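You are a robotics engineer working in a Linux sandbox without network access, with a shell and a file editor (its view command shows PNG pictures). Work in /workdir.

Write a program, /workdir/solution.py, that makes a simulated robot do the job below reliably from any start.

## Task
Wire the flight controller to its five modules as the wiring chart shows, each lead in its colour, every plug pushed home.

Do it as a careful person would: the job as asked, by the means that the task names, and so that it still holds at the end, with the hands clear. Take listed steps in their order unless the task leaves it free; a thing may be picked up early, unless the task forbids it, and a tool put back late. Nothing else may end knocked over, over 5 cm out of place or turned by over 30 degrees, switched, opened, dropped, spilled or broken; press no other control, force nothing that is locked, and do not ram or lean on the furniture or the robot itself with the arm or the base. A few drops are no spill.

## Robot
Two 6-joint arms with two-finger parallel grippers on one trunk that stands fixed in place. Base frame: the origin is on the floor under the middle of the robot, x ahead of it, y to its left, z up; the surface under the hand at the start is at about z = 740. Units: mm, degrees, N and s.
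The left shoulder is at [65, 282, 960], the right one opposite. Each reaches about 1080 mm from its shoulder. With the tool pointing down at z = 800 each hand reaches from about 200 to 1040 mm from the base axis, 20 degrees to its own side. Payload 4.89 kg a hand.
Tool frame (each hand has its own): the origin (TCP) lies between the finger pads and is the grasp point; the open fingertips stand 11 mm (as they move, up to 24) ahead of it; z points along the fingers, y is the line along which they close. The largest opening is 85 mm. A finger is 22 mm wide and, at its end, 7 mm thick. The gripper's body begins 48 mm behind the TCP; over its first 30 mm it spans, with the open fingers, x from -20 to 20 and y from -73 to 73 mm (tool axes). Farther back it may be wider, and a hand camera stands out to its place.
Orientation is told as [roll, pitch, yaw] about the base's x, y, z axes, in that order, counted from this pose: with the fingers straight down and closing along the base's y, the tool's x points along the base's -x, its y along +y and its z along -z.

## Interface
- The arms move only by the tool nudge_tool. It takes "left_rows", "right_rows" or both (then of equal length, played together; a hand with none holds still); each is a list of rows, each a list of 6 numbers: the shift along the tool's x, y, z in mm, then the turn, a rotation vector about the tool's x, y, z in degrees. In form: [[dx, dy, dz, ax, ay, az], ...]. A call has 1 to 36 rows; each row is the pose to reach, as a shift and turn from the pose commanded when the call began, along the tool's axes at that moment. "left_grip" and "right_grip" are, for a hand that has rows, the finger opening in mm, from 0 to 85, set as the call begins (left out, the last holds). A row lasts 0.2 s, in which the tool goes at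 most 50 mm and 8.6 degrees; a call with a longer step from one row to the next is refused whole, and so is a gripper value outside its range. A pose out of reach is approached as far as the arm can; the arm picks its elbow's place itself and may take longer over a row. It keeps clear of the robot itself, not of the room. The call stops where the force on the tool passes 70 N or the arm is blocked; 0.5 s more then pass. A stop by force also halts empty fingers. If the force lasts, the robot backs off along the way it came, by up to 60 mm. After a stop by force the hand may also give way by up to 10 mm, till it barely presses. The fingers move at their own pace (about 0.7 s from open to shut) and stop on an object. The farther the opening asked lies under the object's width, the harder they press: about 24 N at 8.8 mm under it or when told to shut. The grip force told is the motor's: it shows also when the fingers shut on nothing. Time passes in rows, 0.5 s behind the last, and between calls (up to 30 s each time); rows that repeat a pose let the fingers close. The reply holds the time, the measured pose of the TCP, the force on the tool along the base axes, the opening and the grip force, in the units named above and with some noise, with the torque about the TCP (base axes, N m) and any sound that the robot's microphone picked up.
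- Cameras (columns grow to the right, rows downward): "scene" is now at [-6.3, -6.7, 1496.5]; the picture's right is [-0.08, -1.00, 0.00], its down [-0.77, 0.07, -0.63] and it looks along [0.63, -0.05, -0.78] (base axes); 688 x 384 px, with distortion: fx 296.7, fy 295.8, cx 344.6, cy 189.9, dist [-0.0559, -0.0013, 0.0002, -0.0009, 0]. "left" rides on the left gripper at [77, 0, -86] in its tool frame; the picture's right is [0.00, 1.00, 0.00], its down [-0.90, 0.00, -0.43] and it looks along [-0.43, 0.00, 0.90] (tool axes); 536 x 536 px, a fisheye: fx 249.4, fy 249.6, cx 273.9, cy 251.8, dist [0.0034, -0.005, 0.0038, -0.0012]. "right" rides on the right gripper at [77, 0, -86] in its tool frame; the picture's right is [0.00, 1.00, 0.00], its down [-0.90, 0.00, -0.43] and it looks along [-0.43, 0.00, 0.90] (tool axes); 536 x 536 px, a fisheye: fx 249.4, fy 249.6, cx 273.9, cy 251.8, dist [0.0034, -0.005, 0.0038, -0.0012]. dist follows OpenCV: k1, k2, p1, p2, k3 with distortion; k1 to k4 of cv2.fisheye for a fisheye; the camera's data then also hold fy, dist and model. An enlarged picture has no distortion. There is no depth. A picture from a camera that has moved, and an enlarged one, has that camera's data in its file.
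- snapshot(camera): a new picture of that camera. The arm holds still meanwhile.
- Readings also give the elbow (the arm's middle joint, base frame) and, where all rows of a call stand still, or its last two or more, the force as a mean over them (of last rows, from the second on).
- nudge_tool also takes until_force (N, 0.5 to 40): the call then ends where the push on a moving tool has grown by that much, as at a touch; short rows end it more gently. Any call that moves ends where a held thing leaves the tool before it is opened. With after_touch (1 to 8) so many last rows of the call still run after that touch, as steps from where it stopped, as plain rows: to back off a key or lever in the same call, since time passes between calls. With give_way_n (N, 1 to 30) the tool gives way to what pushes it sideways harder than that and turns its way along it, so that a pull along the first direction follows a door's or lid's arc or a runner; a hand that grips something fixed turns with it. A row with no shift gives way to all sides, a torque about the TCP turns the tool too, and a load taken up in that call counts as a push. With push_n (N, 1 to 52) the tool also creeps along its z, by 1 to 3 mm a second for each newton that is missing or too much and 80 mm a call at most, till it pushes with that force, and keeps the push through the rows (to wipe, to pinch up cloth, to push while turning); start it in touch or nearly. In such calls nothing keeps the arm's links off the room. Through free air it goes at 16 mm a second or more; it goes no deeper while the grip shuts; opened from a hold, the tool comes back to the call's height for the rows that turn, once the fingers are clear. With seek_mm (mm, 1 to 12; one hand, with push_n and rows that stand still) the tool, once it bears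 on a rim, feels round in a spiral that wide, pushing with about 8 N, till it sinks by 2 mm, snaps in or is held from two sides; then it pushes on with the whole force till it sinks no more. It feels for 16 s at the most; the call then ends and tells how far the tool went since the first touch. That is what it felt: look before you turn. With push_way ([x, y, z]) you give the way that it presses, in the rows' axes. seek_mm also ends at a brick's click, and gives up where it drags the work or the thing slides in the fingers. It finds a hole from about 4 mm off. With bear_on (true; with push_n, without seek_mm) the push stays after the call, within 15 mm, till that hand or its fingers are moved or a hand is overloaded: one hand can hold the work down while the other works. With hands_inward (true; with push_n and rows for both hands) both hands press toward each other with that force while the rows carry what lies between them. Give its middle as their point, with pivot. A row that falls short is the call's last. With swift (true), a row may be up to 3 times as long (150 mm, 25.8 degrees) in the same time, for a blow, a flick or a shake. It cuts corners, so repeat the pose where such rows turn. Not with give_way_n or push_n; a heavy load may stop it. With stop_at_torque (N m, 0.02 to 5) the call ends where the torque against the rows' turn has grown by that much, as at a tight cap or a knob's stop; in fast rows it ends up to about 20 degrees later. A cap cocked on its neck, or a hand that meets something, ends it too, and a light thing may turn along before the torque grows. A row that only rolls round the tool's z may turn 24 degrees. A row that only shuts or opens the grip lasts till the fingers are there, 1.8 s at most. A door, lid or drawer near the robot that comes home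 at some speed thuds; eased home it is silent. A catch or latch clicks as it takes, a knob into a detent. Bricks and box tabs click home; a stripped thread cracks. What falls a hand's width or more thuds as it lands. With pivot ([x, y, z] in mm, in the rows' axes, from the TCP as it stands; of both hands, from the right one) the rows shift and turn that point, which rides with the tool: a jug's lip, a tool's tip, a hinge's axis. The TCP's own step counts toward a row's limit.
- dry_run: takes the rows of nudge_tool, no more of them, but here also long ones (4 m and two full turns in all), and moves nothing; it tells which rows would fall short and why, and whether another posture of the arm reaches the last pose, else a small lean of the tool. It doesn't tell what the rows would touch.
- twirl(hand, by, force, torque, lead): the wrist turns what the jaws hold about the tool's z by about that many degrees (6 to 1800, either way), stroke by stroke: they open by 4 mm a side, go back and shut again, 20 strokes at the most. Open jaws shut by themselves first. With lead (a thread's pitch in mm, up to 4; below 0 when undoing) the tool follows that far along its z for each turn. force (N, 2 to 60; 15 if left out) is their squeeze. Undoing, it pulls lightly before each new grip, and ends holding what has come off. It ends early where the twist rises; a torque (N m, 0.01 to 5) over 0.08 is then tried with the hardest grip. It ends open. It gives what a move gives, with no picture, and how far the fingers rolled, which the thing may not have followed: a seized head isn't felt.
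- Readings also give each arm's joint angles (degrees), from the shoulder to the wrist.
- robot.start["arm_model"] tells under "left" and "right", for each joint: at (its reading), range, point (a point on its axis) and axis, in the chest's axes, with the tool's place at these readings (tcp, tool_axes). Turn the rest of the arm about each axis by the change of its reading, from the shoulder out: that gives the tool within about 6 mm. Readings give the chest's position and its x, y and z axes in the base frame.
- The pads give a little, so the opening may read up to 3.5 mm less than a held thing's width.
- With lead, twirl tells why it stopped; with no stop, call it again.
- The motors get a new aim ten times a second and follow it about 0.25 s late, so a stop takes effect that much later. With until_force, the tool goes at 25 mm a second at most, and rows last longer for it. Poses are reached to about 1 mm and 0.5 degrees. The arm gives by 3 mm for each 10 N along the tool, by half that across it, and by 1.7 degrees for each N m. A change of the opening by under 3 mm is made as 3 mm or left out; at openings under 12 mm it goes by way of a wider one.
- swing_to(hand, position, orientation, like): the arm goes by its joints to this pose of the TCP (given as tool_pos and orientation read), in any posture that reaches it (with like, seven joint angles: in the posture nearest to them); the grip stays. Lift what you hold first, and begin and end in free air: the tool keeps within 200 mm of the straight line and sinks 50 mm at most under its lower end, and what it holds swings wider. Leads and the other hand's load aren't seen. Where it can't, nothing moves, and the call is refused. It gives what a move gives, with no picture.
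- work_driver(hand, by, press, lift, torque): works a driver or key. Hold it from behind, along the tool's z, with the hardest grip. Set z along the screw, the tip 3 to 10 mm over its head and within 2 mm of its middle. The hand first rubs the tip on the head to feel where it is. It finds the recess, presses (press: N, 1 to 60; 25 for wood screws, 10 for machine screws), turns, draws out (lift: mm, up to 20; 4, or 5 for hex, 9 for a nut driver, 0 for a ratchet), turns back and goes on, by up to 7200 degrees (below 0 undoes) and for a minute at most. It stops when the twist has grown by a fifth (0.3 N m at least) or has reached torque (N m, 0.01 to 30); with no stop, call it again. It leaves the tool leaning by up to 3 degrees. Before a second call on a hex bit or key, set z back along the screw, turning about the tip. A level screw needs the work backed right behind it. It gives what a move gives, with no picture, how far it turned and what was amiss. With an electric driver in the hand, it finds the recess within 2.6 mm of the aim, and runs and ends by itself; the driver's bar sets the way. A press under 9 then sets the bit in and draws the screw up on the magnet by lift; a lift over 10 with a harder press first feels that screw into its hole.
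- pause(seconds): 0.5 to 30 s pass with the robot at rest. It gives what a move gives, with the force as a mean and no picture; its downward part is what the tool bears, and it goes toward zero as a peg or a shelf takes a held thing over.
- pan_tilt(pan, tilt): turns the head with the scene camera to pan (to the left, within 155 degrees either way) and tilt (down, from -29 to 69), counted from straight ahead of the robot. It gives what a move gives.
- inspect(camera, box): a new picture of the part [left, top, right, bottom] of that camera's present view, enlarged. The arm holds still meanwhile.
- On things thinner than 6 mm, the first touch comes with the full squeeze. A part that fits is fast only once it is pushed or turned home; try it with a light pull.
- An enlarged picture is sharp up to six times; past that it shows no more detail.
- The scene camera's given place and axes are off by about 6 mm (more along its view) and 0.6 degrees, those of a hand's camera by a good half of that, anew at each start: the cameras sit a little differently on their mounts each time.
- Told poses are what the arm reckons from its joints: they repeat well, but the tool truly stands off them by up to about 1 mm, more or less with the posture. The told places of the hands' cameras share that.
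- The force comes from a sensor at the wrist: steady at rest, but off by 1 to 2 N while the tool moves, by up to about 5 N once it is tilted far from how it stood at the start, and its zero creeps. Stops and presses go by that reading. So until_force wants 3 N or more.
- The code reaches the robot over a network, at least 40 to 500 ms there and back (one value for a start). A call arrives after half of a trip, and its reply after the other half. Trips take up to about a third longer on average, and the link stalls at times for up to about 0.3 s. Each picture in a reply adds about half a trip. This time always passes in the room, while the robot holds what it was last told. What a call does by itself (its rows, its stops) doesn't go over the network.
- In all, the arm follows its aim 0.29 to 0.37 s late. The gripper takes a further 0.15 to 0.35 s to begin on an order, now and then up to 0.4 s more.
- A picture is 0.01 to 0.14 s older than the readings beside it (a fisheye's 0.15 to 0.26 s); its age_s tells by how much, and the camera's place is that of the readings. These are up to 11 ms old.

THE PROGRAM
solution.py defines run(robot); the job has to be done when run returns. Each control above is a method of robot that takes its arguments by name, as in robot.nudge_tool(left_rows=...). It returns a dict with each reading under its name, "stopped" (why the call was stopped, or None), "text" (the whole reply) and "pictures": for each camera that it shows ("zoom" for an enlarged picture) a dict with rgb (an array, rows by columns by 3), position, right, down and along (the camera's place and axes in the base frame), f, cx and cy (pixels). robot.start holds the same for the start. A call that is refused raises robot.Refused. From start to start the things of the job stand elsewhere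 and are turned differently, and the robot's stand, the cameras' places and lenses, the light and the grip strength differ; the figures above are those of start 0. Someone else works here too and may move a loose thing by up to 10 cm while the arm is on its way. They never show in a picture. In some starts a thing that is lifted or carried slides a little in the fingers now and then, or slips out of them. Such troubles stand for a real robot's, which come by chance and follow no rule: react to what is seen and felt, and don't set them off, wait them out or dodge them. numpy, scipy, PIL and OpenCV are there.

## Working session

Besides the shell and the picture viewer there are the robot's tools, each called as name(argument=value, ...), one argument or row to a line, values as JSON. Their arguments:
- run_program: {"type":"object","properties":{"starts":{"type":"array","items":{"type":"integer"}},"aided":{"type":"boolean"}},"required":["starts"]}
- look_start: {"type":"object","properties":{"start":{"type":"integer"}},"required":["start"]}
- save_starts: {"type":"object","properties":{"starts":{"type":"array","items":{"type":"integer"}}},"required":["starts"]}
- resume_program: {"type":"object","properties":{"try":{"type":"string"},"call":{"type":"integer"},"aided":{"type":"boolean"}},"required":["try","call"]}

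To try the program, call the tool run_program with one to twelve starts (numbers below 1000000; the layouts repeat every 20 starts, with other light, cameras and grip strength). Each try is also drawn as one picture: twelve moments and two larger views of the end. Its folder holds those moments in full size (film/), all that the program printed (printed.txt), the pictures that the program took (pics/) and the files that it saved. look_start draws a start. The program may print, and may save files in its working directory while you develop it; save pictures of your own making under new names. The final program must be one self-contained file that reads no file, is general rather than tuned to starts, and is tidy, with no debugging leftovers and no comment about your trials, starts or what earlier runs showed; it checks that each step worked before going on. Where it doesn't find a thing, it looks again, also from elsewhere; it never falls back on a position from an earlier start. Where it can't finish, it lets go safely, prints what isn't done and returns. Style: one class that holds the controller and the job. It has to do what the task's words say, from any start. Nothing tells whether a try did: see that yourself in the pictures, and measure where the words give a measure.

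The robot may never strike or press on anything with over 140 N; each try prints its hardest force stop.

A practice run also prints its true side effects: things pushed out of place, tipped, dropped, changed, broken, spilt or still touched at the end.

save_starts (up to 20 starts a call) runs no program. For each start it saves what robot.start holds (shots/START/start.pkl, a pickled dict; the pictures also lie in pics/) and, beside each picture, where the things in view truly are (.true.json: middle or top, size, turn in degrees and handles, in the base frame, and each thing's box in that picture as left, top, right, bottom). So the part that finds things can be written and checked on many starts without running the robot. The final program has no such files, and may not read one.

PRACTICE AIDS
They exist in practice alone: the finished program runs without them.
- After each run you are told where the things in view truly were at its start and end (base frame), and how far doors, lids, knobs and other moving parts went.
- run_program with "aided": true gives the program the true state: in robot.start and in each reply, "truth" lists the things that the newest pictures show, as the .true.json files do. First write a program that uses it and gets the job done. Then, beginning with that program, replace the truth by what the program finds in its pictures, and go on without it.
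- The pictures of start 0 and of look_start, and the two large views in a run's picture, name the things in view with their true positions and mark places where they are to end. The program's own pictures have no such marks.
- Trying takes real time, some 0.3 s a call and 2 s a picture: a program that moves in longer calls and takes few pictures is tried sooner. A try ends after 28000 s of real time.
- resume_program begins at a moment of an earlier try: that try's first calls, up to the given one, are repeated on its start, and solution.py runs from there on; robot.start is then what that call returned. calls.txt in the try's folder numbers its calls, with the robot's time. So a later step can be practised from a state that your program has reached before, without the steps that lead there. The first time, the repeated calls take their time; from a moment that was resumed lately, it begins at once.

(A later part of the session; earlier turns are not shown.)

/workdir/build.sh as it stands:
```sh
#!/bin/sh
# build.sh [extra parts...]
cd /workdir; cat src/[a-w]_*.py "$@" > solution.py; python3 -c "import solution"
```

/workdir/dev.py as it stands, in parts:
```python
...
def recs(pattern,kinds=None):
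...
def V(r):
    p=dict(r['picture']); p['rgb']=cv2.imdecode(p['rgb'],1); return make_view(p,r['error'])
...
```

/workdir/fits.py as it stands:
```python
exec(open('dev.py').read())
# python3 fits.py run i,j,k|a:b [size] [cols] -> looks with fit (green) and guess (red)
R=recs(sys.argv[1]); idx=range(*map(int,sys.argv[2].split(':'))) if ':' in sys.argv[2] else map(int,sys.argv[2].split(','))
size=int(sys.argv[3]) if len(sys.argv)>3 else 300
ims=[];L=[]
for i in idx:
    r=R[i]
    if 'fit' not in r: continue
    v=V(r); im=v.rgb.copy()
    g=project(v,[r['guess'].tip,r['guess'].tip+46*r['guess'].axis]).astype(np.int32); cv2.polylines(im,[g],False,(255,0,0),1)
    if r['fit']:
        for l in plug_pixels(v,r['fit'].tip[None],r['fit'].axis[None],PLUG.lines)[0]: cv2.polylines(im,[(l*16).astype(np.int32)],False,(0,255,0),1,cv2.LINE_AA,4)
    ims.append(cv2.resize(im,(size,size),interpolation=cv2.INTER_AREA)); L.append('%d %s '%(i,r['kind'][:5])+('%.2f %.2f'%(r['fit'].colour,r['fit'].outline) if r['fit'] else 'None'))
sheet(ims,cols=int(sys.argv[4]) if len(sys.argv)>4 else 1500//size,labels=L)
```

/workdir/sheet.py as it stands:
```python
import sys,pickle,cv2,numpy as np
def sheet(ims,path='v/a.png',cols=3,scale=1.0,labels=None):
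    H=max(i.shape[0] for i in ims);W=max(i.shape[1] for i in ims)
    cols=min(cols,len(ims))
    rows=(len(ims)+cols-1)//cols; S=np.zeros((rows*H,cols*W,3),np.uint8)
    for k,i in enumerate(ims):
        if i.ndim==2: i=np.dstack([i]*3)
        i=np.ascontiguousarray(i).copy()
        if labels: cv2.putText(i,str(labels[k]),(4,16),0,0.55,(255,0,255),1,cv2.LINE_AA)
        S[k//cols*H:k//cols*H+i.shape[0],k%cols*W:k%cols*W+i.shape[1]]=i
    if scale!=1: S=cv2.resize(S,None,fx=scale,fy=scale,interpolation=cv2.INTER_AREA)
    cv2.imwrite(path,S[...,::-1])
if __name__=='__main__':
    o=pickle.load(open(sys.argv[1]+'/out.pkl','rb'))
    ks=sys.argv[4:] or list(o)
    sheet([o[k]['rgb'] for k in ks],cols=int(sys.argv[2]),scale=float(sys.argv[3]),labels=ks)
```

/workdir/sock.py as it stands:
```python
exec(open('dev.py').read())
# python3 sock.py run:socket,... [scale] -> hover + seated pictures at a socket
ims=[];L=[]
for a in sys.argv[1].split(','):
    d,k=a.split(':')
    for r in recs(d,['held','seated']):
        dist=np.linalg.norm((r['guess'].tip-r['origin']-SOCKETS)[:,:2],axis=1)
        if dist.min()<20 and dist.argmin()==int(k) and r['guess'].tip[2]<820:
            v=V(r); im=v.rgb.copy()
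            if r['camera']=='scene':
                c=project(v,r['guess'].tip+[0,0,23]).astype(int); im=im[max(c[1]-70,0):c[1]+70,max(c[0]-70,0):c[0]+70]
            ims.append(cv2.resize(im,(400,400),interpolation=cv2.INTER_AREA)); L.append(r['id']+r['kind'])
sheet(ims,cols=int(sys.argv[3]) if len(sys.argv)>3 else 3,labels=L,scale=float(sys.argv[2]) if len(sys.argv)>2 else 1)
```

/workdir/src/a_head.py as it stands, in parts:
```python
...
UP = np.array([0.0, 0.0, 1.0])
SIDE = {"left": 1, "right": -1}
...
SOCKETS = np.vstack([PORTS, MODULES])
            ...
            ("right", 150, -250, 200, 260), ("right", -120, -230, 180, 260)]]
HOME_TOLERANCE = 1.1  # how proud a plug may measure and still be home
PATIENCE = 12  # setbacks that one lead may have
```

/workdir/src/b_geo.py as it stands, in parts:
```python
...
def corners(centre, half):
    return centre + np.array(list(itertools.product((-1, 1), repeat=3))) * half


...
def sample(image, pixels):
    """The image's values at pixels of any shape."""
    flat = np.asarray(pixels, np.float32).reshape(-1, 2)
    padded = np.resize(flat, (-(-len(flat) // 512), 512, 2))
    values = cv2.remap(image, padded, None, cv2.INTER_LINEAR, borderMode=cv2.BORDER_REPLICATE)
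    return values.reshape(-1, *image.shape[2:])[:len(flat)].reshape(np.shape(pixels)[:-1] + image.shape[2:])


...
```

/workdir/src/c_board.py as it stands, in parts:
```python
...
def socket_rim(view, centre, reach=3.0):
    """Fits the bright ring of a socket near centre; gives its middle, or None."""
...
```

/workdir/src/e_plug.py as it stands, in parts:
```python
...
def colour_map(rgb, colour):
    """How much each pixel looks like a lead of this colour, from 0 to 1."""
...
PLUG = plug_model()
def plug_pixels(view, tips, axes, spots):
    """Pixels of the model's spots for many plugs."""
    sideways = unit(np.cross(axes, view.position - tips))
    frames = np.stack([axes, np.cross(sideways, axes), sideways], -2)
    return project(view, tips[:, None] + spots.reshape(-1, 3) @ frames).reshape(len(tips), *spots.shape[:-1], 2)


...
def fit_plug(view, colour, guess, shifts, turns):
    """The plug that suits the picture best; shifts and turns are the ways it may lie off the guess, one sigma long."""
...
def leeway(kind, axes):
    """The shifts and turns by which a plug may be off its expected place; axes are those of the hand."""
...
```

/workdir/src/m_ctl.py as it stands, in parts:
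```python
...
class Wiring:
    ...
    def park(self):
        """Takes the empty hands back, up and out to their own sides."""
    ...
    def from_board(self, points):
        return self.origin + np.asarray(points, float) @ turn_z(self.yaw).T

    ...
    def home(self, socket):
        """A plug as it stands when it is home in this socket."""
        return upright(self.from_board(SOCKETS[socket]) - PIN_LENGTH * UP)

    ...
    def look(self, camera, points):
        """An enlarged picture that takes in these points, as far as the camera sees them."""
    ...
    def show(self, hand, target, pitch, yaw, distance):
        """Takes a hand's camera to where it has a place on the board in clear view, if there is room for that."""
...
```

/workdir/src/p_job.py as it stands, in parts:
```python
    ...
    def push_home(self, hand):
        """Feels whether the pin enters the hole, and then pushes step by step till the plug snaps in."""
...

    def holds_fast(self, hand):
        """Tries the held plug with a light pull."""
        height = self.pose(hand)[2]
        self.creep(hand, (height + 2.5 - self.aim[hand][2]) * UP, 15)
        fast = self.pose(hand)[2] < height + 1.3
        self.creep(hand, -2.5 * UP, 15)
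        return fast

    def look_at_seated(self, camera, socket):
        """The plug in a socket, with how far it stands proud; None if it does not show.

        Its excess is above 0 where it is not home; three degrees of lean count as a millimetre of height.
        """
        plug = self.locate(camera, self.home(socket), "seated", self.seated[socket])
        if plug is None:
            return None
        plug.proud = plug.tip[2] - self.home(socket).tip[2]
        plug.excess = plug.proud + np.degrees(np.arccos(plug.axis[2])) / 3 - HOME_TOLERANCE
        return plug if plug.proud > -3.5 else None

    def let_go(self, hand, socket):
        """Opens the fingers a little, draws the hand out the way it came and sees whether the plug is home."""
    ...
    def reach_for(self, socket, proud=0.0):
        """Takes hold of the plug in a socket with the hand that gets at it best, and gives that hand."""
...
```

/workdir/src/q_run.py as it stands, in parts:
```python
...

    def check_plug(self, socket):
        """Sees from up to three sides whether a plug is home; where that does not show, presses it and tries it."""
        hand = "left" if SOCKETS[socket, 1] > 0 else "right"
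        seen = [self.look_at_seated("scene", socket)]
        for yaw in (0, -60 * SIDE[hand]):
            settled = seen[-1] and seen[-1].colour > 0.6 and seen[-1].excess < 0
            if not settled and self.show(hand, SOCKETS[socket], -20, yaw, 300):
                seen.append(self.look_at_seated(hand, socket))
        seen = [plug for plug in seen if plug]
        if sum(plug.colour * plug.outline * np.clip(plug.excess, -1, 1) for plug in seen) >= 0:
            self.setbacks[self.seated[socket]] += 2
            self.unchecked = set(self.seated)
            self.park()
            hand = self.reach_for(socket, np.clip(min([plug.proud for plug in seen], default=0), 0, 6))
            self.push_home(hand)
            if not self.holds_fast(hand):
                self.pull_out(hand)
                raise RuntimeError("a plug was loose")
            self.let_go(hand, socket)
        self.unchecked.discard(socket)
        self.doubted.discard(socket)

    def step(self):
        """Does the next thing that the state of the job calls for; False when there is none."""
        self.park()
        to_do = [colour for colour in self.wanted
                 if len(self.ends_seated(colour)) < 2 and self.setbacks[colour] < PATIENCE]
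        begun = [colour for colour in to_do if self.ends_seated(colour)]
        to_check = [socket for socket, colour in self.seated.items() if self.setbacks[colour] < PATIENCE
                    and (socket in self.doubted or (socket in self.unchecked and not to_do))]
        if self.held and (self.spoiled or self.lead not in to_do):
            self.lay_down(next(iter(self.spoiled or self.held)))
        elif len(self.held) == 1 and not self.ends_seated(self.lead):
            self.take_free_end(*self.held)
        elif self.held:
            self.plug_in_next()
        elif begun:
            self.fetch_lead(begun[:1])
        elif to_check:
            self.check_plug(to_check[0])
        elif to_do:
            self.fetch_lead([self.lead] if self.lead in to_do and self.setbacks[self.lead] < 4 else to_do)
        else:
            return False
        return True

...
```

```bash
cd /workdir && cat > t40.py <<'E'
exec(open('dev.py').read())
for d in sorted(glob.glob('runs/'+sys.argv[1])):
    R=recs(d[5:],['seated']); groups=[]
    for r in R:
        k=int(np.linalg.norm((r['guess'].tip-r['origin']-SOCKETS)[:,:2],axis=1).argmin())
        dist=np.linalg.norm(r['picture']['position']-r['guess'].tip)
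        kind='S' if r['camera']=='scene' else 'F' if dist>230 else 'r'
        if kind=='S': groups.append([k,r['id'],r['colour'],[]])
        if kind!='r': groups[-1][3].append(r)
    for k,i,c,rs in groups:
        if rs[0]['fit'] is None or rs[0]['fit'].colour<0.35:
            out=[]
            for r in rs:
                v=V(r); p=fit_plug(v,c,r['guess'],*leeway('seated',np.eye(3)))
                rim=socket_rim(v,r['guess'].tip+9*UP,1.5)
                out.append('c%.2f o%.2f h%4.1f %s'%(p.colour,p.outline,(p.tip-r['guess'].tip)[2],'RIM' if rim is not None else '   '))
            print('%-12s'%i,k,'%-6s'%c,' | '.join(out))
E
time python3 t40.py '02[12]*'
```

```text
021_161:90   1 yellow c0.00 o0.15 h-2.4 RIM | c0.00 o0.08 h-1.8 RIM | c0.00 o0.07 h-1.3 RIM
021_162:37   3 blue   c0.00 o0.17 h-2.8 RIM | c0.00 o0.09 h-2.3 RIM | c0.00 o0.07 h-2.1 RIM
021_163:27   7 red    c0.00 o0.17 h-8.2 RIM | c0.00 o0.09 h-1.3 RIM | c0.00 o0.09 h-2.8 RIM
021_163:59   3 blue   c0.00 o0.17 h-8.4 RIM | c0.00 o0.09 h-2.4 RIM | c0.00 o0.08 h-2.5 RIM
021_165:59   1 yellow c0.00 o0.15 h-2.6 RIM | c0.00 o0.09 h-1.9 RIM | c0.00 o0.08 h-0.8 RIM
021_165:130  9 green  c0.00 o0.17 h-8.8 RIM | c0.00 o0.08 h-2.5 RIM | c0.00 o0.08 h-0.8 RIM
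021_165:153  7 red    c0.23 o0.14 h 0.1     | c0.28 o0.07 h-4.0     | c0.87 o0.19 h 0.7    
021_165:161  3 blue   c0.00 o0.14 h-8.6 RIM | c0.12 o0.07 h11.9 RIM | c0.00 o0.07 h-1.7 RIM
021_165:184  7 red    c0.12 o0.13 h-0.1     | c0.41 o0.12 h-0.8     | c0.99 o0.23 h-0.2    
021_167:14   7 red    c0.62 o0.08 h-11.9     | c0.32 o0.09 h-8.1 RIM | c0.00 o0.11 h-0.7 RIM
021_167:101  7 red    c0.42 o0.10 h 0.6     | c0.33 o0.08 h 6.3     | c0.53 o0.17 h 1.1    
021_167:106  3 blue   c0.27 o0.05 h-4.2     | c0.50 o0.05 h-7.6     | c0.22 o0.11 h 0.1    
021_167:136  7 red    c0.00 o0.16 h-8.2 RIM | c0.00 o0.07 h-2.9 RIM | c0.00 o0.10 h-0.8 RIM
021_168:129  7 red    c0.32 o0.11 h-2.1 RIM | c0.44 o0.03 h 7.2     | c0.05 o0.07 h-1.6    
021_170:117  8 white  c0.33 o0.18 h-8.6 RIM | c0.40 o0.09 h-0.8 RIM | c0.55 o0.08 h-2.4 RIM
021_170:144  9 green  c0.00 o0.16 h-8.8 RIM | c0.00 o0.08 h-1.7 RIM | c0.00 o0.08 h-3.3 RIM
021_170:210  7 red    c0.27 o0.13 h-0.3 RIM | c0.53 o0.08 h 6.2     | c0.91 o0.16 h-0.9    
021_171:70   1 yellow c0.00 o0.15 h-2.2 RIM | c0.00 o0.09 h-2.3 RIM | c0.00 o0.08 h-2.1 RIM
021_172:105  7 red    c0.58 o0.07 h-11.8     | c0.29 o0.06 h-9.6 RIM | c0.00 o0.06 h 2.0    
021_174:70   9 green  c0.71 o0.07 h-19.6 RIM | c0.00 o0.08 h-0.8 RIM | c0.00 o0.08 h-1.7 RIM
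021_174:74   9 green  c0.71 o0.08 h-19.7 RIM | c0.00 o0.09 h-1.5 RIM | c0.00 o0.09 h-1.8 RIM
021_174:135  7 red    c0.34 o0.18 h 0.1     | c0.59 o0.11 h 0.4     | c0.47 o0.20 h-1.1    
022_181:71   7 red    c0.19 o0.15 h 0.9     | c0.53 o0.05 h 5.1     | c0.50 o0.09 h 0.0    
022_185:94   7 red    c0.25 o0.14 h 0.3 RIM | c0.51 o0.18 h 1.3     | c0.82 o0.07 h 4.9    
022_185:134  6 blue   c0.00 o0.06 h 3.5 RIM | c0.00 o0.06 h-1.5 RIM | c0.00 o0.07 h-2.7 RIM
022_185:173  0 red    c0.00 o0.14 h-8.9 RIM | c0.00 o0.05 h-2.3 RIM | c0.00 o0.07 h-2.0 RIM
022_185:177  8 white  c0.34 o0.17 h-8.4 RIM | c0.48 o0.10 h-0.7 RIM | c0.52 o0.09 h-1.1 RIM
022_185:193  4 white  c0.10 o0.13 h-8.2     | c0.19 o0.05 h-1.9     | c0.06 o0.07 h 6.6    
022_185:236  2 green  c0.00 o0.18 h-8.6 RIM | c0.00 o0.11 h-0.9 RIM | c0.00 o0.09 h-1.6 RIM
022_185:285  2 green  c0.00 o0.16 h-2.5 RIM | c0.00 o0.10 h-0.6 RIM | c0.00 o0.08 h-1.4 RIM
022_186:71   7 red    c0.10 o0.11 h 0.4 RIM | c0.60 o0.07 h 6.4     | c0.30 o0.09 h 0.3    
022_186:116  9 green  c0.00 o0.16 h-8.4 RIM | c0.00 o0.07 h-2.2     | c0.00 o0.08 h-1.4 RIM
022_188:78   7 red    c0.27 o0.16 h-0.1 RIM | c0.26 o0.10 h-0.9     | c0.72 o0.17 h 0.7    
022_188:141  2 green  c0.00 o0.16 h-8.2 RIM | c0.00 o0.11 h-1.7 RIM | c0.00 o0.08 h-2.3 RIM
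022_188:160  7 red    c0.55 o0.10 h10.3     | c0.38 o0.07 h 9.2     | c1.00 o0.10 h 3.6    
022_188:186  7 red    c0.16 o0.12 h 1.4     | c0.40 o0.05 h 7.0     | c0.67 o0.11 h 2.1    
022_190:83   7 red    c0.20 o0.10 h-2.2     | c0.12 o0.04 h-0.0     | c0.44 o0.16 h-1.2    
022_192:80   7 red    c0.27 o0.14 h-8.2 RIM | c0.31 o0.05 h 7.7     | c0.23 o0.08 h-0.4    
022_194:71   7 red    c0.19 o0.12 h-0.1 RIM | c0.09 o0.12 h-0.6     | c0.77 o0.17 h 0.1    
022_195:71   7 red    c0.22 o0.16 h 0.1 RIM | c0.29 o0.11 h-1.4     | c0.68 o0.18 h-1.1    
real	0m42.946s
user	0m41.921s
sys	0m1.555s
```

```bash
cd /workdir && sed -n 38,85p runs/022_start190/log.txt | cut -c1-190; python3 fits.py 022_start190 9,10,11,12,13,14,15,16 400 4
```

```text
 111.1 close_on<take_free_end l 3 [436.3   5.3 814.8] [  2.5 -33.3 -59.3] F [-0.4  0.1 -1.3] gap 13.2 
   look held left red ('col 1.00 out 0.25', 'off', array([-0.5, -0.5,  0.4]), 'turn 0.6')
STEP 44 red ['right', 'left'] []
 116.6 bring<come_to l 21 [546.5  71.6 966.3] [  0.3 -34.5  -0.4] F [ 0.4 -0.5  0. ] gap 13.2 
 116.6 bring<come_to r 21 [ 542.1    1.8 1141.7] [   0.1   55.  -109.8] F [0.1 0.2 2.8] gap 12.7 
 120.2 bring<come_to l 14 [586.4  71.9 829.6] [  0.1 -34.6  -0.1] F [ 0.4 -0.1 -0.3] gap 13.2 
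 120.2 bring<come_to r 14 [ 582.     2.3 1069.1] [   0.1   55.  -109.8] F [-0.6 -0.4  2.7] gap 12.7 
   look held left red ('col 0.99 out 0.24', 'off', array([ 0.2,  0.6, -0. ]), 'turn 0.3')
 122.3 plug_in<plug_in_next l 4 [586.6  71.2 820.1] [  0.1 -35.1  -0.1] F [-0.1 -0.6  0.2] gap 13.2 
 123.8 push_home<plug_in l 4 [586.9  71.6 813.8] [  0.1 -35.5  -0.1] F [2.1 1.3 5.1] gap 13.2 
 125.0 push_home<plug_in l 2 [587.1  71.9 811.9] [  0.1 -35.7  -0.1] F [1.9 1.4 8.7] gap 13.2 
 126.1 push_home<plug_in l 2 [586.8  71.7 811.1] [  0.1 -35.8   0. ] F [ 1.1  1.5 12.3] gap 13.2 
 127.3 push_home<plug_in l 2 [587.2  71.5 806.5] [  0.1 -35.7  -0.1] F [ 2.1  0.7 11.2] gap 13.2 ['heard: snap']
 128.5 push_home<plug_in l 2 [587.3  71.5 806.6] [  0.1 -35.5  -0.1] F [2.8 0.3 4.9] gap 13.2 
 130.7 let_go<plug_in l 3 [587.3  71.5 806.5] [  0.1 -35.5  -0.1] F [-0.1 -0.4  0.4] gap 22.1 
 133.6 let_go<plug_in l 11 [557.1  70.8 845. ] [  0.1 -35.   -0.1] F [ 0.8 -0.6 -0.4] gap 22.1 
   look seated left red ('col 1.00 out 0.22', 'off', array([0.7, 0.4, 0.6]), 'turn 1.6')
   off_home 0 1.13
 137.1 take_seated<let_go l 11 [587.7  71.5 807.1] [  0.1 -35.   -0.1] F [ 0.3 -0.3  0.1] gap 22.1 
 139.1 take_seated<let_go l 3 [587.7  71.6 807.1] [  0.1 -35.   -0.1] F [ 0.2 -0.2  0.2] gap 13.2 
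 142.1 pull_out<let_go l 11 [587.9  71.5 837.1] [  0.1 -35.   -0.1] F [ 0.1 -0.8 -0.3] gap 13.2 ['heard: pop']
   look held left red ('col 1.00 out 0.24', 'off', array([ 0.9,  0.5, -0.3]), 'turn 0.3')
!!! RuntimeError('the plug did not go right home')
STEP 61 red ['right', 'left'] []
 145.7 bring<come_to l 11 [554.1  95.7 966.3] [ -0.1 -34.8 -29.9] F [-0.1  0.1 -0.9] gap 13.2 
 145.7 bring<come_to r 11 [ 547.1   22.1 1141.5] [   0.1   55.  -109.8] F [ 0.2 -0.2  2.7] gap 12.7 
 148.7 bring<come_to l 11 [561.   90.5 830.4] [ -0.1 -34.8 -29.9] F [-0.4 -0.3 -1. ] gap 13.2 
 148.7 bring<come_to r 11 [ 556.2   16.9 1069.1] [   0.1   55.  -109.8] F [-0.4 -0.5  3. ] gap 12.7 
   look held left red ('col 1.00 out 0.24', 'off', array([-0.6, -0.4,  0.1]), 'turn 0.4')
 150.8 come_to<plug_in l 4 [562.9  90.5 818.8] [ -0.1 -34.8 -29.9] F [-0.4  0.  -0.5] gap 13.2 
 153.8 come_to<plug_in l 11 [594.4  72.5 819.2] [ -0.1 -34.8 -29.9] F [-0.3  0.1 -1.3] gap 13.2 
   look held left red ('col 1.00 out 0.23', 'off', array([ 0.4, -0.1, -0.1]), 'turn 0.7')
 155.9 plug_in<plug_in_next l 4 [588.   76.3 820.1] [  0.2 -35.2 -30.1] F [-0.3  0.  -1.3] gap 13.2 
 157.4 push_home<plug_in l 4 [588.6  75.9 814.2] [  0.3 -35.4 -30.1] F [-1.   0.7  4.4] gap 13.2 
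 158.6 push_home<plug_in l 2 [588.5  76.  812.7] [  0.3 -35.5 -30.2] F [-1.2  0.9  7.3] gap 13.2 
 159.8 push_home<plug_in l 2 [588.6  76.  811.4] [  0.1 -35.6 -30.1] F [-1.9  0.8 12. ] gap 13.2 
 160.9 push_home<plug_in l 2 [588.5  75.9 806.8] [  0.  -35.5 -30. ] F [-0.7  0.2  9.8] gap 13.2 ['heard: snap']
 162.1 push_home<plug_in l 2 [588.6  75.9 806.8] [  0.  -35.3 -30. ] F [-0.2  0.3  3.7] gap 13.2 
 164.2 let_go<plug_in l 3 [588.6  75.8 806.8] [  0.  -35.2 -30. ] F [ 0.   0.1 -1.2] gap 21.6 
 167.4 let_go<plug_in l 12 [563.1  90.6 846.1] [  0.  -35.2 -30. ] F [ 0.2  0.  -1.5] gap 22.1 
   look seated left red ('col 1.00 out 0.19', 'off', array([ 0.4, -0. , -0. ]), 'turn 0.9')
   off_home 0 0.26
 173.1 let_go<plug_in l 22 [541.6 102.6 946.4] [  0.  -35.2 -30. ] F [ 0.1  0.  -1.9] gap 22.1 
STEP 77 red ['right'] [0]
 176.9 park<step l 15 [ 450.3  450.  1060.3] [-0.1  0.   0.2] F [ 0.2 -0.1  0.4] gap 21.6 
 183.1 bring<come_to r 27 [ 624.6  -34.5 1004.1] [ -0.2 -14.6  22.4] F [-0.2  0.   0.2] gap 12.7 
 189.1 bring<come_to r 26 [644.6 -49.7 966.7] [ -0.2 -34.5  60.2] F [ 0.2 -0.6  1.9] gap 12.7 
 192.6 bring<come_to r 14 [664.1 -15.  830.7] [ -0.2 -34.5  60.2] F [ 0.  -1.4  1.6] gap 12.7 
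```

View /workdir/v/a.png

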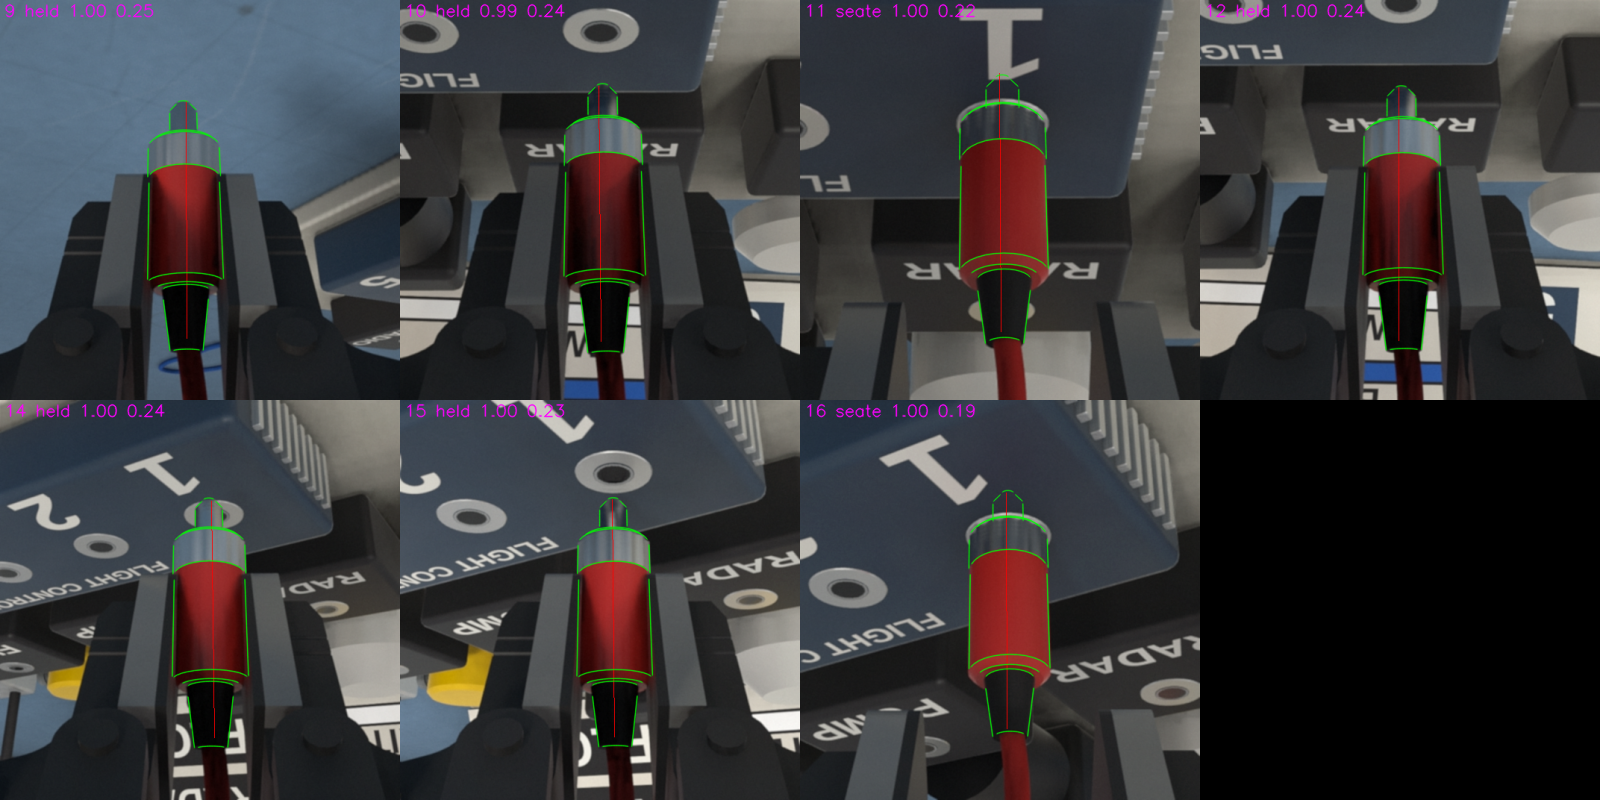

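```bash
cd /workdir && cat > t41.py <<'E'
exec(open('dev.py').read())
M=[]
for d in sorted(glob.glob('runs/01[6-9]*')+glob.glob('runs/02*')):
    for r in recs(d[5:],['seated']):
        k=int(np.linalg.norm((r['guess'].tip-r['origin']-SOCKETS)[:,:2],axis=1).argmin())
        dist=np.linalg.norm(r['picture']['position']-r['guess'].tip)
        p=r['fit']
        if r['camera']!='scene' and dist<230 and p:
            h=(p.tip-r['guess'].tip)[2]; lean=np.degrees(np.arccos(p.axis[2]))
            M.append((h+lean/3,h,lean,p.colour,p.outline,k,r['id']))
M.sort(); m=np.array([x[0] for x in M]); print(len(m),np.percentile(m,[1,10,50,90,95,97]))
for x in M:
    if x[0]>0.75: print('%.2f h%.1f l%.1f c%.2f o%.2f'%x[:5],*x[5:])
E
python3 t41.py
```

```text
833 [-0.97 -0.62 -0.18  0.34  0.52  0.77]
0.75 h0.5 l0.7 c0.87 o0.19 1 022_183:53
0.77 h0.0 l2.2 c1.00 o0.21 2 022_190:60
0.77 h0.5 l0.7 c1.00 o0.26 5 017_84:59
0.78 h0.4 l1.2 c1.00 o0.27 3 021_174:32
0.81 h0.3 l1.6 c0.92 o0.20 7 019_122:22
0.83 h0.6 l0.8 c0.89 o0.29 4 019_126:57
0.91 h0.1 l2.3 c1.00 o0.21 3 022_185:169
0.95 h0.8 l0.6 c1.00 o0.22 9 020_141:136
1.09 h-0.0 l3.4 c1.00 o0.24 9 019_124:103
1.13 h0.6 l1.6 c1.00 o0.22 0 022_190:11
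1.16 h0.8 l1.2 c0.58 o0.28 4 022_188:171
1.18 h0.8 l1.2 c1.00 o0.27 3 022_188:195
1.22 h1.1 l0.3 c0.51 o0.14 3 022_185:265
1.52 h0.3 l3.5 c1.00 o0.24 0 022_188:128
1.62 h1.5 l0.4 c1.00 o0.22 9 020_141:132
1.69 h0.7 l3.0 c1.00 o0.25 3 020_149:50
1.87 h0.9 l3.0 c1.00 o0.22 6 017_86:25
1.88 h0.9 l2.9 c1.00 o0.22 9 019_124:138
1.99 h1.5 l1.4 c0.83 o0.20 6 020_149:114
2.22 h1.4 l2.4 c1.00 o0.25 9 019_124:119
2.99 h2.6 l1.1 c1.00 o0.26 9 019_124:123
3.13 h1.7 l4.4 c1.00 o0.26 9 019_124:107
3.35 h3.0 l1.1 c1.00 o0.28 9 019_124:98
3.58 h2.6 l2.9 c0.91 o0.25 5 019_123:67
3.74 h3.5 l0.8 c0.60 o0.30 4 021_172:47
3.84 h3.6 l0.7 c1.00 o0.23 3 021_168:41
4.08 h3.3 l2.3 c1.00 o0.29 0 022_188:123
```

```bash
cd /workdir && python3 - <<'E'
p='src/a_head.py'; s=open(p).read()
s=s.replace("HOME_TOLERANCE = 1.1 ","HOME_TOLERANCE = 1.35 ")
open(p,'w').write(s)
p='src/p_job.py'; s=open(p).read()
a=s.index("    def holds_fast("); b=s.index("    def look_at_seated(")
s=s[:a]+s[b:]
open(p,'w').write(s)
p='src/q_run.py'; s=open(p).read()
a=s.index("    def check_plug("); b=s.index("    def step(")
s=s[:a]+'''    def seems_gone(self, hand, socket):
        """Whether a plug that cannot be measured has left its socket, rather than being hidden by cords."""
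        plug, colour = self.home(socket), self.seated[socket]
        view = self.look(hand, corners(plug.tip + 23 * UP, 28))
        if socket_rim(view, self.from_board(SOCKETS[socket]), 1.5) is not None:
            return True
        body = sample(view.rgb, plug_pixels(view, plug.tip[None], UP[None], PLUG.body))
        return socket in self.doubted and (colour == "white" or colour_map(body, colour).mean() < 0.42)

    def check_plug(self, socket):
        """Sees from up to three sides whether a plug is still home, and presses it in if it is not.

        A hand that reaches in among the cords may pull other plugs out, so it does that only on good evidence.
        """
        hand = "left" if SOCKETS[socket, 1] > 0 else "right"
        seen = [self.look_at_seated("scene", socket)]
        for yaw in (0, -60 * SIDE[hand]):
            settled = seen[-1] and seen[-1].colour > 0.6 and seen[-1].excess < -0.3
            if not settled and self.show(hand, SOCKETS[socket], -20, yaw, 300):
                seen.append(self.look_at_seated(hand, socket))
        seen = [plug for plug in seen if plug]
        evidence = sum(plug.colour * plug.outline * np.clip(plug.excess, -1, 1) for plug in seen)
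        if evidence > 0.12 or (not seen and self.seems_gone(hand, socket)):
            self.setbacks[self.seated[socket]] += 2
            self.unchecked = set(self.seated)
            self.park()
            hand = self.reach_for(socket, np.clip(min([plug.proud for plug in seen], default=0), 0, 6))
            self.push_home(hand)
            self.let_go(hand, socket)
        self.unchecked.discard(socket)
        self.doubted.discard(socket)

'''+s[b:]
open(p,'w').write(s)
E
cat > t42.py <<'E'
exec(open('dev.py').read())
# rim false positives in far hand views where a plug was fitted or is known present
n=0;bad=[]
for d in sorted(glob.glob('runs/019*')+glob.glob('runs/02*')):
    for r in recs(d[5:],['seated']):
        dist=np.linalg.norm(r['picture']['position']-r['guess'].tip)
        if r['camera']!='scene' and dist>230 and r['fit']:
            n+=1
            if socket_rim(V(r),r['guess'].tip+9*UP,1.5) is not None: bad.append((r['id'],r['colour'],round(r['fit'].colour,2),round(r['fit'].outline,2)))
print(n,bad)
E
python3 t42.py
```

```text
93 [('019_123:139', 'red', np.float32(0.81), np.float64(0.18)), ('019_123:154', 'white', np.float32(0.82), np.float64(0.23)), ('019_127:113', 'red', np.float32(0.94), np.float64(0.26)), ('019_130:138', 'white', np.float32(0.61), np.float64(0.27)), ('019_130:139', 'yellow', np.float32(1.0), np.float64(0.22)), ('020_142:112', 'red', np.float32(0.52), np.float64(0.14)), ('020_148:103', 'red', np.float32(1.0), np.float64(0.22)), ('022_185:284', 'white', np.float32(0.88), np.float64(0.26)), ('022_186:83', 'red', np.float32(0.57), np.float64(0.2)), ('022_188:169', 'white', np.float32(0.9), np.float64(0.29)), ('022_188:170', 'white', np.float32(0.91), np.float64(0.27)), ('022_194:75', 'blue', np.float32(1.0), np.float64(0.21))]
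```

```bash
cd /workdir && python3 - <<'E'
p='src/q_run.py'; s=open(p).read()
a=s.index("        if socket_rim(view, self.from_board(SOCKETS[socket]), 1.5)"); b=s.index("    def check_plug(")
s=s[:a]+'''        body = sample(view.rgb, plug_pixels(view, plug.tip[None], UP[None], PLUG.body))
        shown = 0.0 if colour == "white" else colour_map(body, colour).mean()  # white is too like the grey around it
        if socket in self.doubted:
            return shown < 0.42
        return shown < 0.05 and socket_rim(view, self.from_board(SOCKETS[socket]), 1.5) is not None

'''+s[b:]
open(p,'w').write(s)
E
./build.sh && awk 'length>120{print FILENAME": "FNR": "length}' solution.py; sed -n 342,457p runs/022_start185/log.txt | cut -c1-180
```

```text
STEP 302 green ['left'] [0, 1, 3, 4, 5, 6, 7, 8, 9]
 708.1 park<step r 21 [ 449.6 -450.  1060.1] [0.2 0.  0.1] F [-0.4  0.3  0. ] gap 22.0 
 713.1 bring<come_to l 21 [ 663.7   33.5 1001.7] [  0.  -19.5  23.7] F [ 0.1 -0.3  0.7] gap 12.8 
 717.8 bring<come_to l 20 [637.2  49.8 965.4] [  0.1 -39.6   0. ] F [ 0.1 -0.9  1. ] gap 12.8 
 721.3 bring<come_to l 14 [676.8  49.6 828. ] [  0.1 -39.7   0. ] F [ 0.  -0.8  0.8] gap 12.8 
   look held left green ('col 0.90 out 0.21', 'off', array([ 4.7, -0.4, -2. ]), 'turn 9.0')
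 723.6 plug_in<plug_in_next l 5 [666.1  49.7 815.6] [ -0.2 -48.8   0.1] F [ 0.4 -1.5  1.3] gap 12.8 
 725.1 push_home<plug_in l 4 [665.8  49.9 810.6] [ -0.3 -49.3   0.2] F [-0.8 -0.7  8.8] gap 12.8 
 726.3 push_home<plug_in l 2 [665.6  49.8 810.4] [ -0.3 -49.6   0.3] F [-0.8 -0.7 13.4] gap 12.8 
 727.4 push_home<plug_in l 2 [665.4  49.8 810.1] [ -0.4 -50.    0.4] F [-1.4 -0.2 19.4] gap 12.8 
 728.7 push_home<plug_in l 3 [665.8  49.8 810.5] [ -0.3 -49.4   0.2] F [ 0.2 -0.8  9.7] gap 12.8 
 730.4 plug_in<plug_in_next l 5 [665.8  49.8 822.4] [ -0.2 -48.8   0.1] F [ 0.  -1.1  1. ] gap 12.8 
   look held left green ('col 0.91 out 0.21', 'off', array([0.5, 0.2, 0. ]), 'turn 0.1')
 732.6 plug_in<plug_in_next l 4 [666.1  49.8 817.2] [ -0.2 -48.8   0.1] F [ 0.4 -1.4  1.3] gap 12.8 
 734.1 push_home<plug_in l 4 [665.7  49.7 810.7] [ -0.2 -49.2   0.2] F [-0.2 -1.1  7. ] gap 12.8 
 735.2 push_home<plug_in l 2 [665.5  49.7 810.4] [ -0.3 -49.6   0.3] F [-0.9 -0.6 13.3] gap 12.8 
 736.3 push_home<plug_in l 2 [665.2  49.4 810.1] [ -0.4 -50.    0.4] F [-1.1  0.2 19.8] gap 12.8 
 737.8 push_home<plug_in l 4 [665.7  49.4 810.6] [ -0.3 -49.3   0.2] F [ 0.6 -0.9  8.3] gap 12.8 
 739.5 plug_in<plug_in_next l 5 [665.8  49.4 823.6] [ -0.2 -48.8   0.1] F [ 0.3 -1.2  0.8] gap 12.8 
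   look held left green ('col 0.89 out 0.19', 'off', array([ 0. ,  0.2, -0.2]), 'turn 0.3')
 741.6 plug_in<plug_in_next l 4 [668.   49.9 816.7] [ -0.1 -49.2   0. ] F [ 0.5 -1.3  1.2] gap 12.8 
 743.1 push_home<plug_in l 4 [667.7  49.7 810.5] [ -0.2 -49.7   0.1] F [-0.2 -0.3  7.7] gap 12.8 
 744.2 push_home<plug_in l 2 [667.5  49.7 810.4] [ -0.2 -49.9   0.1] F [-3.4  0.1 14. ] gap 12.8 
 745.4 push_home<plug_in l 2 [667.3  49.7 810.2] [ -0.2 -50.3   0.2] F [-4.   0.5 19.3] gap 12.8 
 746.7 push_home<plug_in l 3 [667.8  49.7 810.5] [ -0.2 -49.6   0.1] F [-1.8 -0.8  7.9] gap 12.8 
 748.4 plug_in<plug_in_next l 5 [666.6  49.6 823.4] [ -0.1 -49.2   0. ] F [ 0.5 -1.8  0.8] gap 12.8 
   look held left green ('col 0.88 out 0.19', 'off', array([-0.4, -0.2, -0.1]), 'turn 0.0')
 750.5 plug_in<plug_in_next l 4 [663.1  49.2 816.9] [ -0.1 -49.2   0. ] F [ 0.8 -1.4  1.3] gap 12.8 
 752.0 push_home<plug_in l 4 [663.2  50.  810.4] [ -0.1 -49.7   0.1] F [ 0.  -0.8  8.6] gap 12.8 
 753.1 push_home<plug_in l 2 [663.   50.  810.1] [ -0.2 -50.1   0.2] F [-0.8 -0.6 14.1] gap 12.8 
 754.2 push_home<plug_in l 2 [662.8  49.9 809.9] [ -0.3 -50.5   0.3] F [-1.5 -0.2 19.8] gap 12.8 
 755.7 push_home<plug_in l 4 [663.2  49.9 810.4] [ -0.2 -49.8   0.1] F [ 0.7 -1.1  9.2] gap 12.8 
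 757.5 plug_in<plug_in_next l 5 [666.1  49.3 823.8] [ -0.1 -49.3   0. ] F [ 0.3 -1.1  0.9] gap 12.8 
   look held left green ('col 0.88 out 0.19', 'off', array([-0.1,  0. , -0.3]), 'turn 0.1')
 759.5 plug_in<plug_in_next l 4 [665.5  52.9 816.8] [ -0.1 -49.2   0. ] F [ 0.5 -1.3  0.7] gap 12.8 
 761.0 push_home<plug_in l 4 [665.4  52.8 810.4] [ -0.1 -49.6   0.1] F [ 0.3 -0.9  7.1] gap 12.8 
 762.1 push_home<plug_in l 2 [665.1  52.8 810. ] [ -0.2 -50.1   0.2] F [-0.9 -0.1 13.2] gap 12.8 
 763.3 push_home<plug_in l 2 [664.9  52.5 809.9] [ -0.3 -50.5   0.3] F [-1.6  0.4 18.9] gap 12.8 
 764.6 push_home<plug_in l 3 [665.4  52.5 810.4] [ -0.1 -49.7   0.1] F [ 0.3 -0.8  7.9] gap 12.8 
 766.3 plug_in<plug_in_next l 5 [665.6  49.7 823.3] [ -0.1 -49.2   0. ] F [ 0.2 -1.5  1.5] gap 12.8 
   look held left green ('col 0.88 out 0.19', 'off', array([0.3, 0.2, 0.2]), 'turn 0.5')
 768.4 plug_in<plug_in_next l 4 [666.1  46.9 816.9] [ -0.1 -48.7   0. ] F [ 0.7 -1.8  1.1] gap 12.8 
 769.9 push_home<plug_in l 4 [666.1  46.8 810.7] [ -0.2 -49.    0.1] F [-0.1 -1.3  6.9] gap 12.8 
 771.0 push_home<plug_in l 2 [665.8  46.8 810.4] [ -0.3 -49.4   0.2] F [ 0.  -1.2 11.8] gap 12.8 
 772.1 push_home<plug_in l 2 [665.6  46.8 810.2] [ -0.3 -49.8   0.3] F [-1.  -0.4 17.6] gap 12.8 
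 773.4 push_home<plug_in l 3 [666.   46.8 810.6] [ -0.2 -49.2   0.2] F [ 0.9 -1.3  8.5] gap 12.8 
 775.1 plug_in<plug_in_next l 5 [665.8  49.9 823.2] [ -0.2 -48.7   0. ] F [ 0.6 -1.7  1.2] gap 12.8 
!!! RuntimeError('the plug does not go in')
STEP 349 green ['left'] [0, 1, 3, 4, 5, 6, 7, 8, 9]
 778.4 bring<come_to l 12 [625.7  49.6 963.1] [ -0.2 -48.7   0. ] F [ 0.7 -1.2  1.1] gap 12.8 
 781.3 bring<come_to l 11 [636.1  49.7 826.9] [  0.  -49.1   0. ] F [ 0.3 -1.2  1.8] gap 12.8 
   look held left green ('col 0.89 out 0.19', 'off', array([ 0.4, -0.6,  0.3]), 'turn 1.0')
 783.5 come_to<plug_in l 4 [635.   49.4 815.9] [  0.  -49.1   0. ] F [ 0.  -1.2  0.9] gap 12.8 
 786.4 come_to<plug_in l 11 [672.9  51.  815.3] [  0.  -49.1   0. ] F [ 0.  -0.8  1.2] gap 12.8 
   look held left green ('col 0.84 out 0.20', 'off', array([-0.1,  0. , -0.2]), 'turn 0.8')
 788.5 plug_in<plug_in_next l 4 [666.2  49.9 817.7] [ -0.1 -48.6   0. ] F [ 0.5 -1.5  1. ] gap 12.8 
 790.0 push_home<plug_in l 4 [666.   50.  810.7] [ -0.1 -48.9   0.1] F [ 0.1 -1.1  5.5] gap 12.8 
 791.3 push_home<plug_in l 2 [665.8  50.  810.4] [ -0.2 -49.3   0.2] F [-1.  -1.  11.1] gap 12.8 
 792.4 push_home<plug_in l 2 [665.7  50.1 810. ] [ -0.2 -49.7   0.3] F [-1.5 -0.4 17. ] gap 12.8 
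 793.7 push_home<plug_in l 3 [666.   50.1 810.4] [ -0.2 -49.1   0.1] F [ 0.8 -1.   7.8] gap 12.8 
 795.4 plug_in<plug_in_next l 5 [665.9  49.8 823.8] [ -0.1 -48.6   0. ] F [ 0.2 -1.7  0.5] gap 12.8 
   look held left green ('col 0.89 out 0.20', 'off', array([-0.2,  0.3,  0. ]), 'turn 0.8')
 797.5 plug_in<plug_in_next l 4 [665.8  49.8 816.8] [  0.  -49.1   0. ] F [ 0.4 -1.1  1.7] gap 12.8 
 799.0 push_home<plug_in l 4 [665.5  50.  810.5] [ -0.1 -49.5   0.1] F [-0.6 -1.   7.1] gap 12.8 
 800.1 push_home<plug_in l 2 [665.3  49.9 810.2] [ -0.1 -49.9   0.2] F [-0.9 -0.3 13.2] gap 12.8 
 801.2 push_home<plug_in l 2 [665.   49.9 810. ] [ -0.2 -50.3   0.3] F [-1.8  0.5 18.7] gap 12.8 
 802.6 push_home<plug_in l 3 [665.5  49.9 810.4] [ -0.1 -49.6   0.1] F [ 0.1 -0.6  7.9] gap 12.8 
 804.3 plug_in<plug_in_next l 5 [665.8  49.6 823.2] [  0. -49.   0.] F [ 0.4 -1.6  0.5] gap 12.8 
   look held left green ('col 0.88 out 0.19', 'off', array([-0.4,  0.1,  0.1]), 'turn 0.2')
 806.3 plug_in<plug_in_next l 4 [669.2  50.  816.1] [  0. -49.   0.] F [-0.4 -1.6  0.8] gap 12.8 
 807.8 push_home<plug_in l 4 [668.7  50.1 810.7] [ -0.2 -49.3   0.2] F [ 0.5 -0.8  7.3] gap 12.8 
 808.9 push_home<plug_in l 2 [668.5  49.9 810.6] [  0.  -49.6   0.2] F [-1.6  1.9 13.3] gap 12.8 
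 810.0 push_home<plug_in l 2 [668.3  50.1 810.4] [ -0.3 -50.    0.4] F [-1.6  0.3 19.2] gap 12.8 
 811.3 push_home<plug_in l 3 [668.7  50.1 810.7] [ -0.2 -49.3   0.2] F [ 0.6 -0.2  7.5] gap 12.8 
 813.0 plug_in<plug_in_next l 5 [666.5  49.8 823.9] [ -0.1 -48.8   0.1] F [ 0.1 -1.2  0.7] gap 12.8 
   look held left green ('col 0.88 out 0.19', 'off', array([ 0. , -0.3, -0.2]), 'turn 0.1')
 815.1 plug_in<plug_in_next l 4 [663.4  49.4 816.1] [ -0.1 -48.8   0.1] F [ 0.3 -1.3  1. ] gap 12.8 
 816.6 push_home<plug_in l 4 [663.1  49.3 810.4] [ -0.2 -49.2   0.2] F [-0.3 -1.2  7.1] gap 12.8 
 817.7 push_home<plug_in l 2 [663.1  49.3 810.2] [ -0.2 -49.4   0.3] F [-3.5 -0.7 13.3] gap 12.8 
 818.8 push_home<plug_in l 2 [662.9  49.3 809.9] [ -0.3 -49.8   0.3] F [-4.4  0.  19.5] gap 12.8 
 820.3 push_home<plug_in l 4 [663.3  49.3 810.3] [ -0.2 -49.3   0.2] F [-0.5 -1.   7.5] gap 12.8 
 822.0 plug_in<plug_in_next l 5 [666.4  49.7 824.1] [ -0.1 -48.8   0.1] F [ 0.  -1.2  1.2] gap 12.8 
   look held left green ('col 0.91 out 0.20', 'off', array([-0.3, -0.1,  0.2]), 'turn 0.4')
 824.1 plug_in<plug_in_next l 4 [666.5  52.8 816.1] [ -0.1 -49.3   0. ] F [ 0.2 -1.2  1.1] gap 12.8 
 825.6 push_home<plug_in l 4 [666.5  52.8 810.6] [ -0.1 -49.7   0.1] F [-0.2 -0.9  8.1] gap 12.8 
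 826.7 push_home<plug_in l 2 [666.2  52.8 810.3] [ -0.1 -50.1   0.2] F [-1.  -0.5 13.6] gap 12.8 
 827.8 push_home<plug_in l 2 [666.   52.7 809.7] [ -0.2 -50.5   0.3] F [-1.5  0.  18.6] gap 12.8 
 829.0 push_home<plug_in l 2 [665.9  52.6 809.6] [ -0.2 -50.8   0.4] F [-4.3  0.5 25. ] gap 12.8 
 830.5 push_home<plug_in l 4 [666.5  52.6 810.1] [ -0.1 -49.9   0.2] F [ 0.2 -0.9 10. ] gap 12.8 
 832.2 plug_in<plug_in_next l 5 [666.8  50.4 823.3] [  0.  -49.3   0. ] F [ 0.2 -1.   0.6] gap 12.8 
   look held left green ('col 0.90 out 0.20', 'off', array([0. , 0.3, 0.1]), 'turn 0.2')
 834.2 plug_in<plug_in_next l 4 [667.3  47.1 815.5] [  0.  -49.3   0. ] F [ 0.4 -1.1  1.2] gap 12.8 
 835.8 push_home<plug_in l 4 [667.   47.1 810.7] [ -0.3 -49.5   0.3] F [-0.4 -0.8  7.4] gap 12.8 
 836.9 push_home<plug_in l 2 [666.8  47.1 810.4] [ -0.3 -49.8   0.4] F [-0.8 -0.4 13. ] gap 12.8 
 838.0 push_home<plug_in l 2 [666.6  47.1 810.2] [ -0.4 -50.2   0.5] F [-1.8  0.2 18.8] gap 12.8 
 839.3 push_home<plug_in l 3 [666.9  47.  810.5] [ -0.3 -49.7   0.3] F [-0.5 -0.7  9.3] gap 12.8 
 841.0 plug_in<plug_in_next l 5 [666.8  49.5 822.8] [ -0.2 -49.    0.2] F [-0.1 -1.   0.6] gap 12.8 
!!! RuntimeError('the plug does not go in')
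STEP 398 green ['left'] [0, 1, 3, 4, 5, 6, 7, 8, 9]
 844.4 bring<come_to l 12 [636.2  84.2 962.8] [  0.  -49.  -29.7] F [-0.4 -0.6  1.5] gap 12.8 
 847.3 bring<come_to l 11 [644.8  79.5 826.1] [  0.  -49.1 -29.7] F [-0.5 -0.7  1. ] gap 12.8 
   look held left green ('col 0.97 out 0.23', 'off', array([-5.8,  3. ,  1.7]), 'turn 5.0')
 849.5 come_to<plug_in l 5 [649.9  76.3 813.6] [  0.  -49.  -29.7] F [-0.6 -0.6  1.2] gap 12.8 
 852.5 come_to<plug_in l 11 [681.7  56.9 813.5] [  0.  -49.  -29.7] F [-0.5 -0.5  1.2] gap 12.8 
   look held left green ('col 0.87 out 0.23', 'off', array([ 0.1, -0. ,  0.3]), 'turn 0.3')
 854.6 plug_in<plug_in_next l 4 [679.5  59.9 816.3] [  0.  -44.5 -30. ] F [-0.5 -0.5  1.1] gap 12.8 
 856.1 push_home<plug_in l 4 [678.7  59.9 809.7] [  0.  -44.9 -30.1] F [-1.7 -0.2  7.5] gap 12.8 
 857.2 push_home<plug_in l 2 [678.9  59.8 808.1] [  0.1 -45.1 -30.1] F [-2.  -0.2 10.6] gap 12.8 
 858.3 push_home<plug_in l 2 [678.6  59.9 807.4] [  0.1 -45.3 -30.1] F [-2.3  0.5 13.3] gap 12.8 
 859.4 push_home<plug_in l 2 [678.9  60.  802.9] [  0.1 -45.1 -30.1] F [-1.  -0.5 11.1] gap 12.8 ['heard: snap']
 860.5 push_home<plug_in l 2 [679.  60. 803.] [  0.  -44.9 -30.1] F [-0.6 -0.4  7.8] gap 12.8 
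 862.7 let_go<plug_in l 3 [679.   60.  802.9] [  0.  -44.9 -30.1] F [-0.2 -0.6  1.8] gap 22.0 
 865.8 let_go<plug_in l 12 [648.   77.3 836.3] [  0.2 -44.2 -30.2] F [-0.3 -0.7  1. ] gap 22.0 
   look seated left green ('col 1.00 out 0.21', 'off', array([ 0.3,  0.1, -0.3]), 'turn 0.6')
   off_home 2 -0.13
 871.5 let_go<plug_in l 22 [626.5  90.7 935.6] [  0.2 -44.2 -30.2] F [ 0.  -1.   1.2] gap 22.0 
```

```bash
cd /workdir && python3 sock.py 022_start185:2 0.75 5
```

```text
(no output)
```

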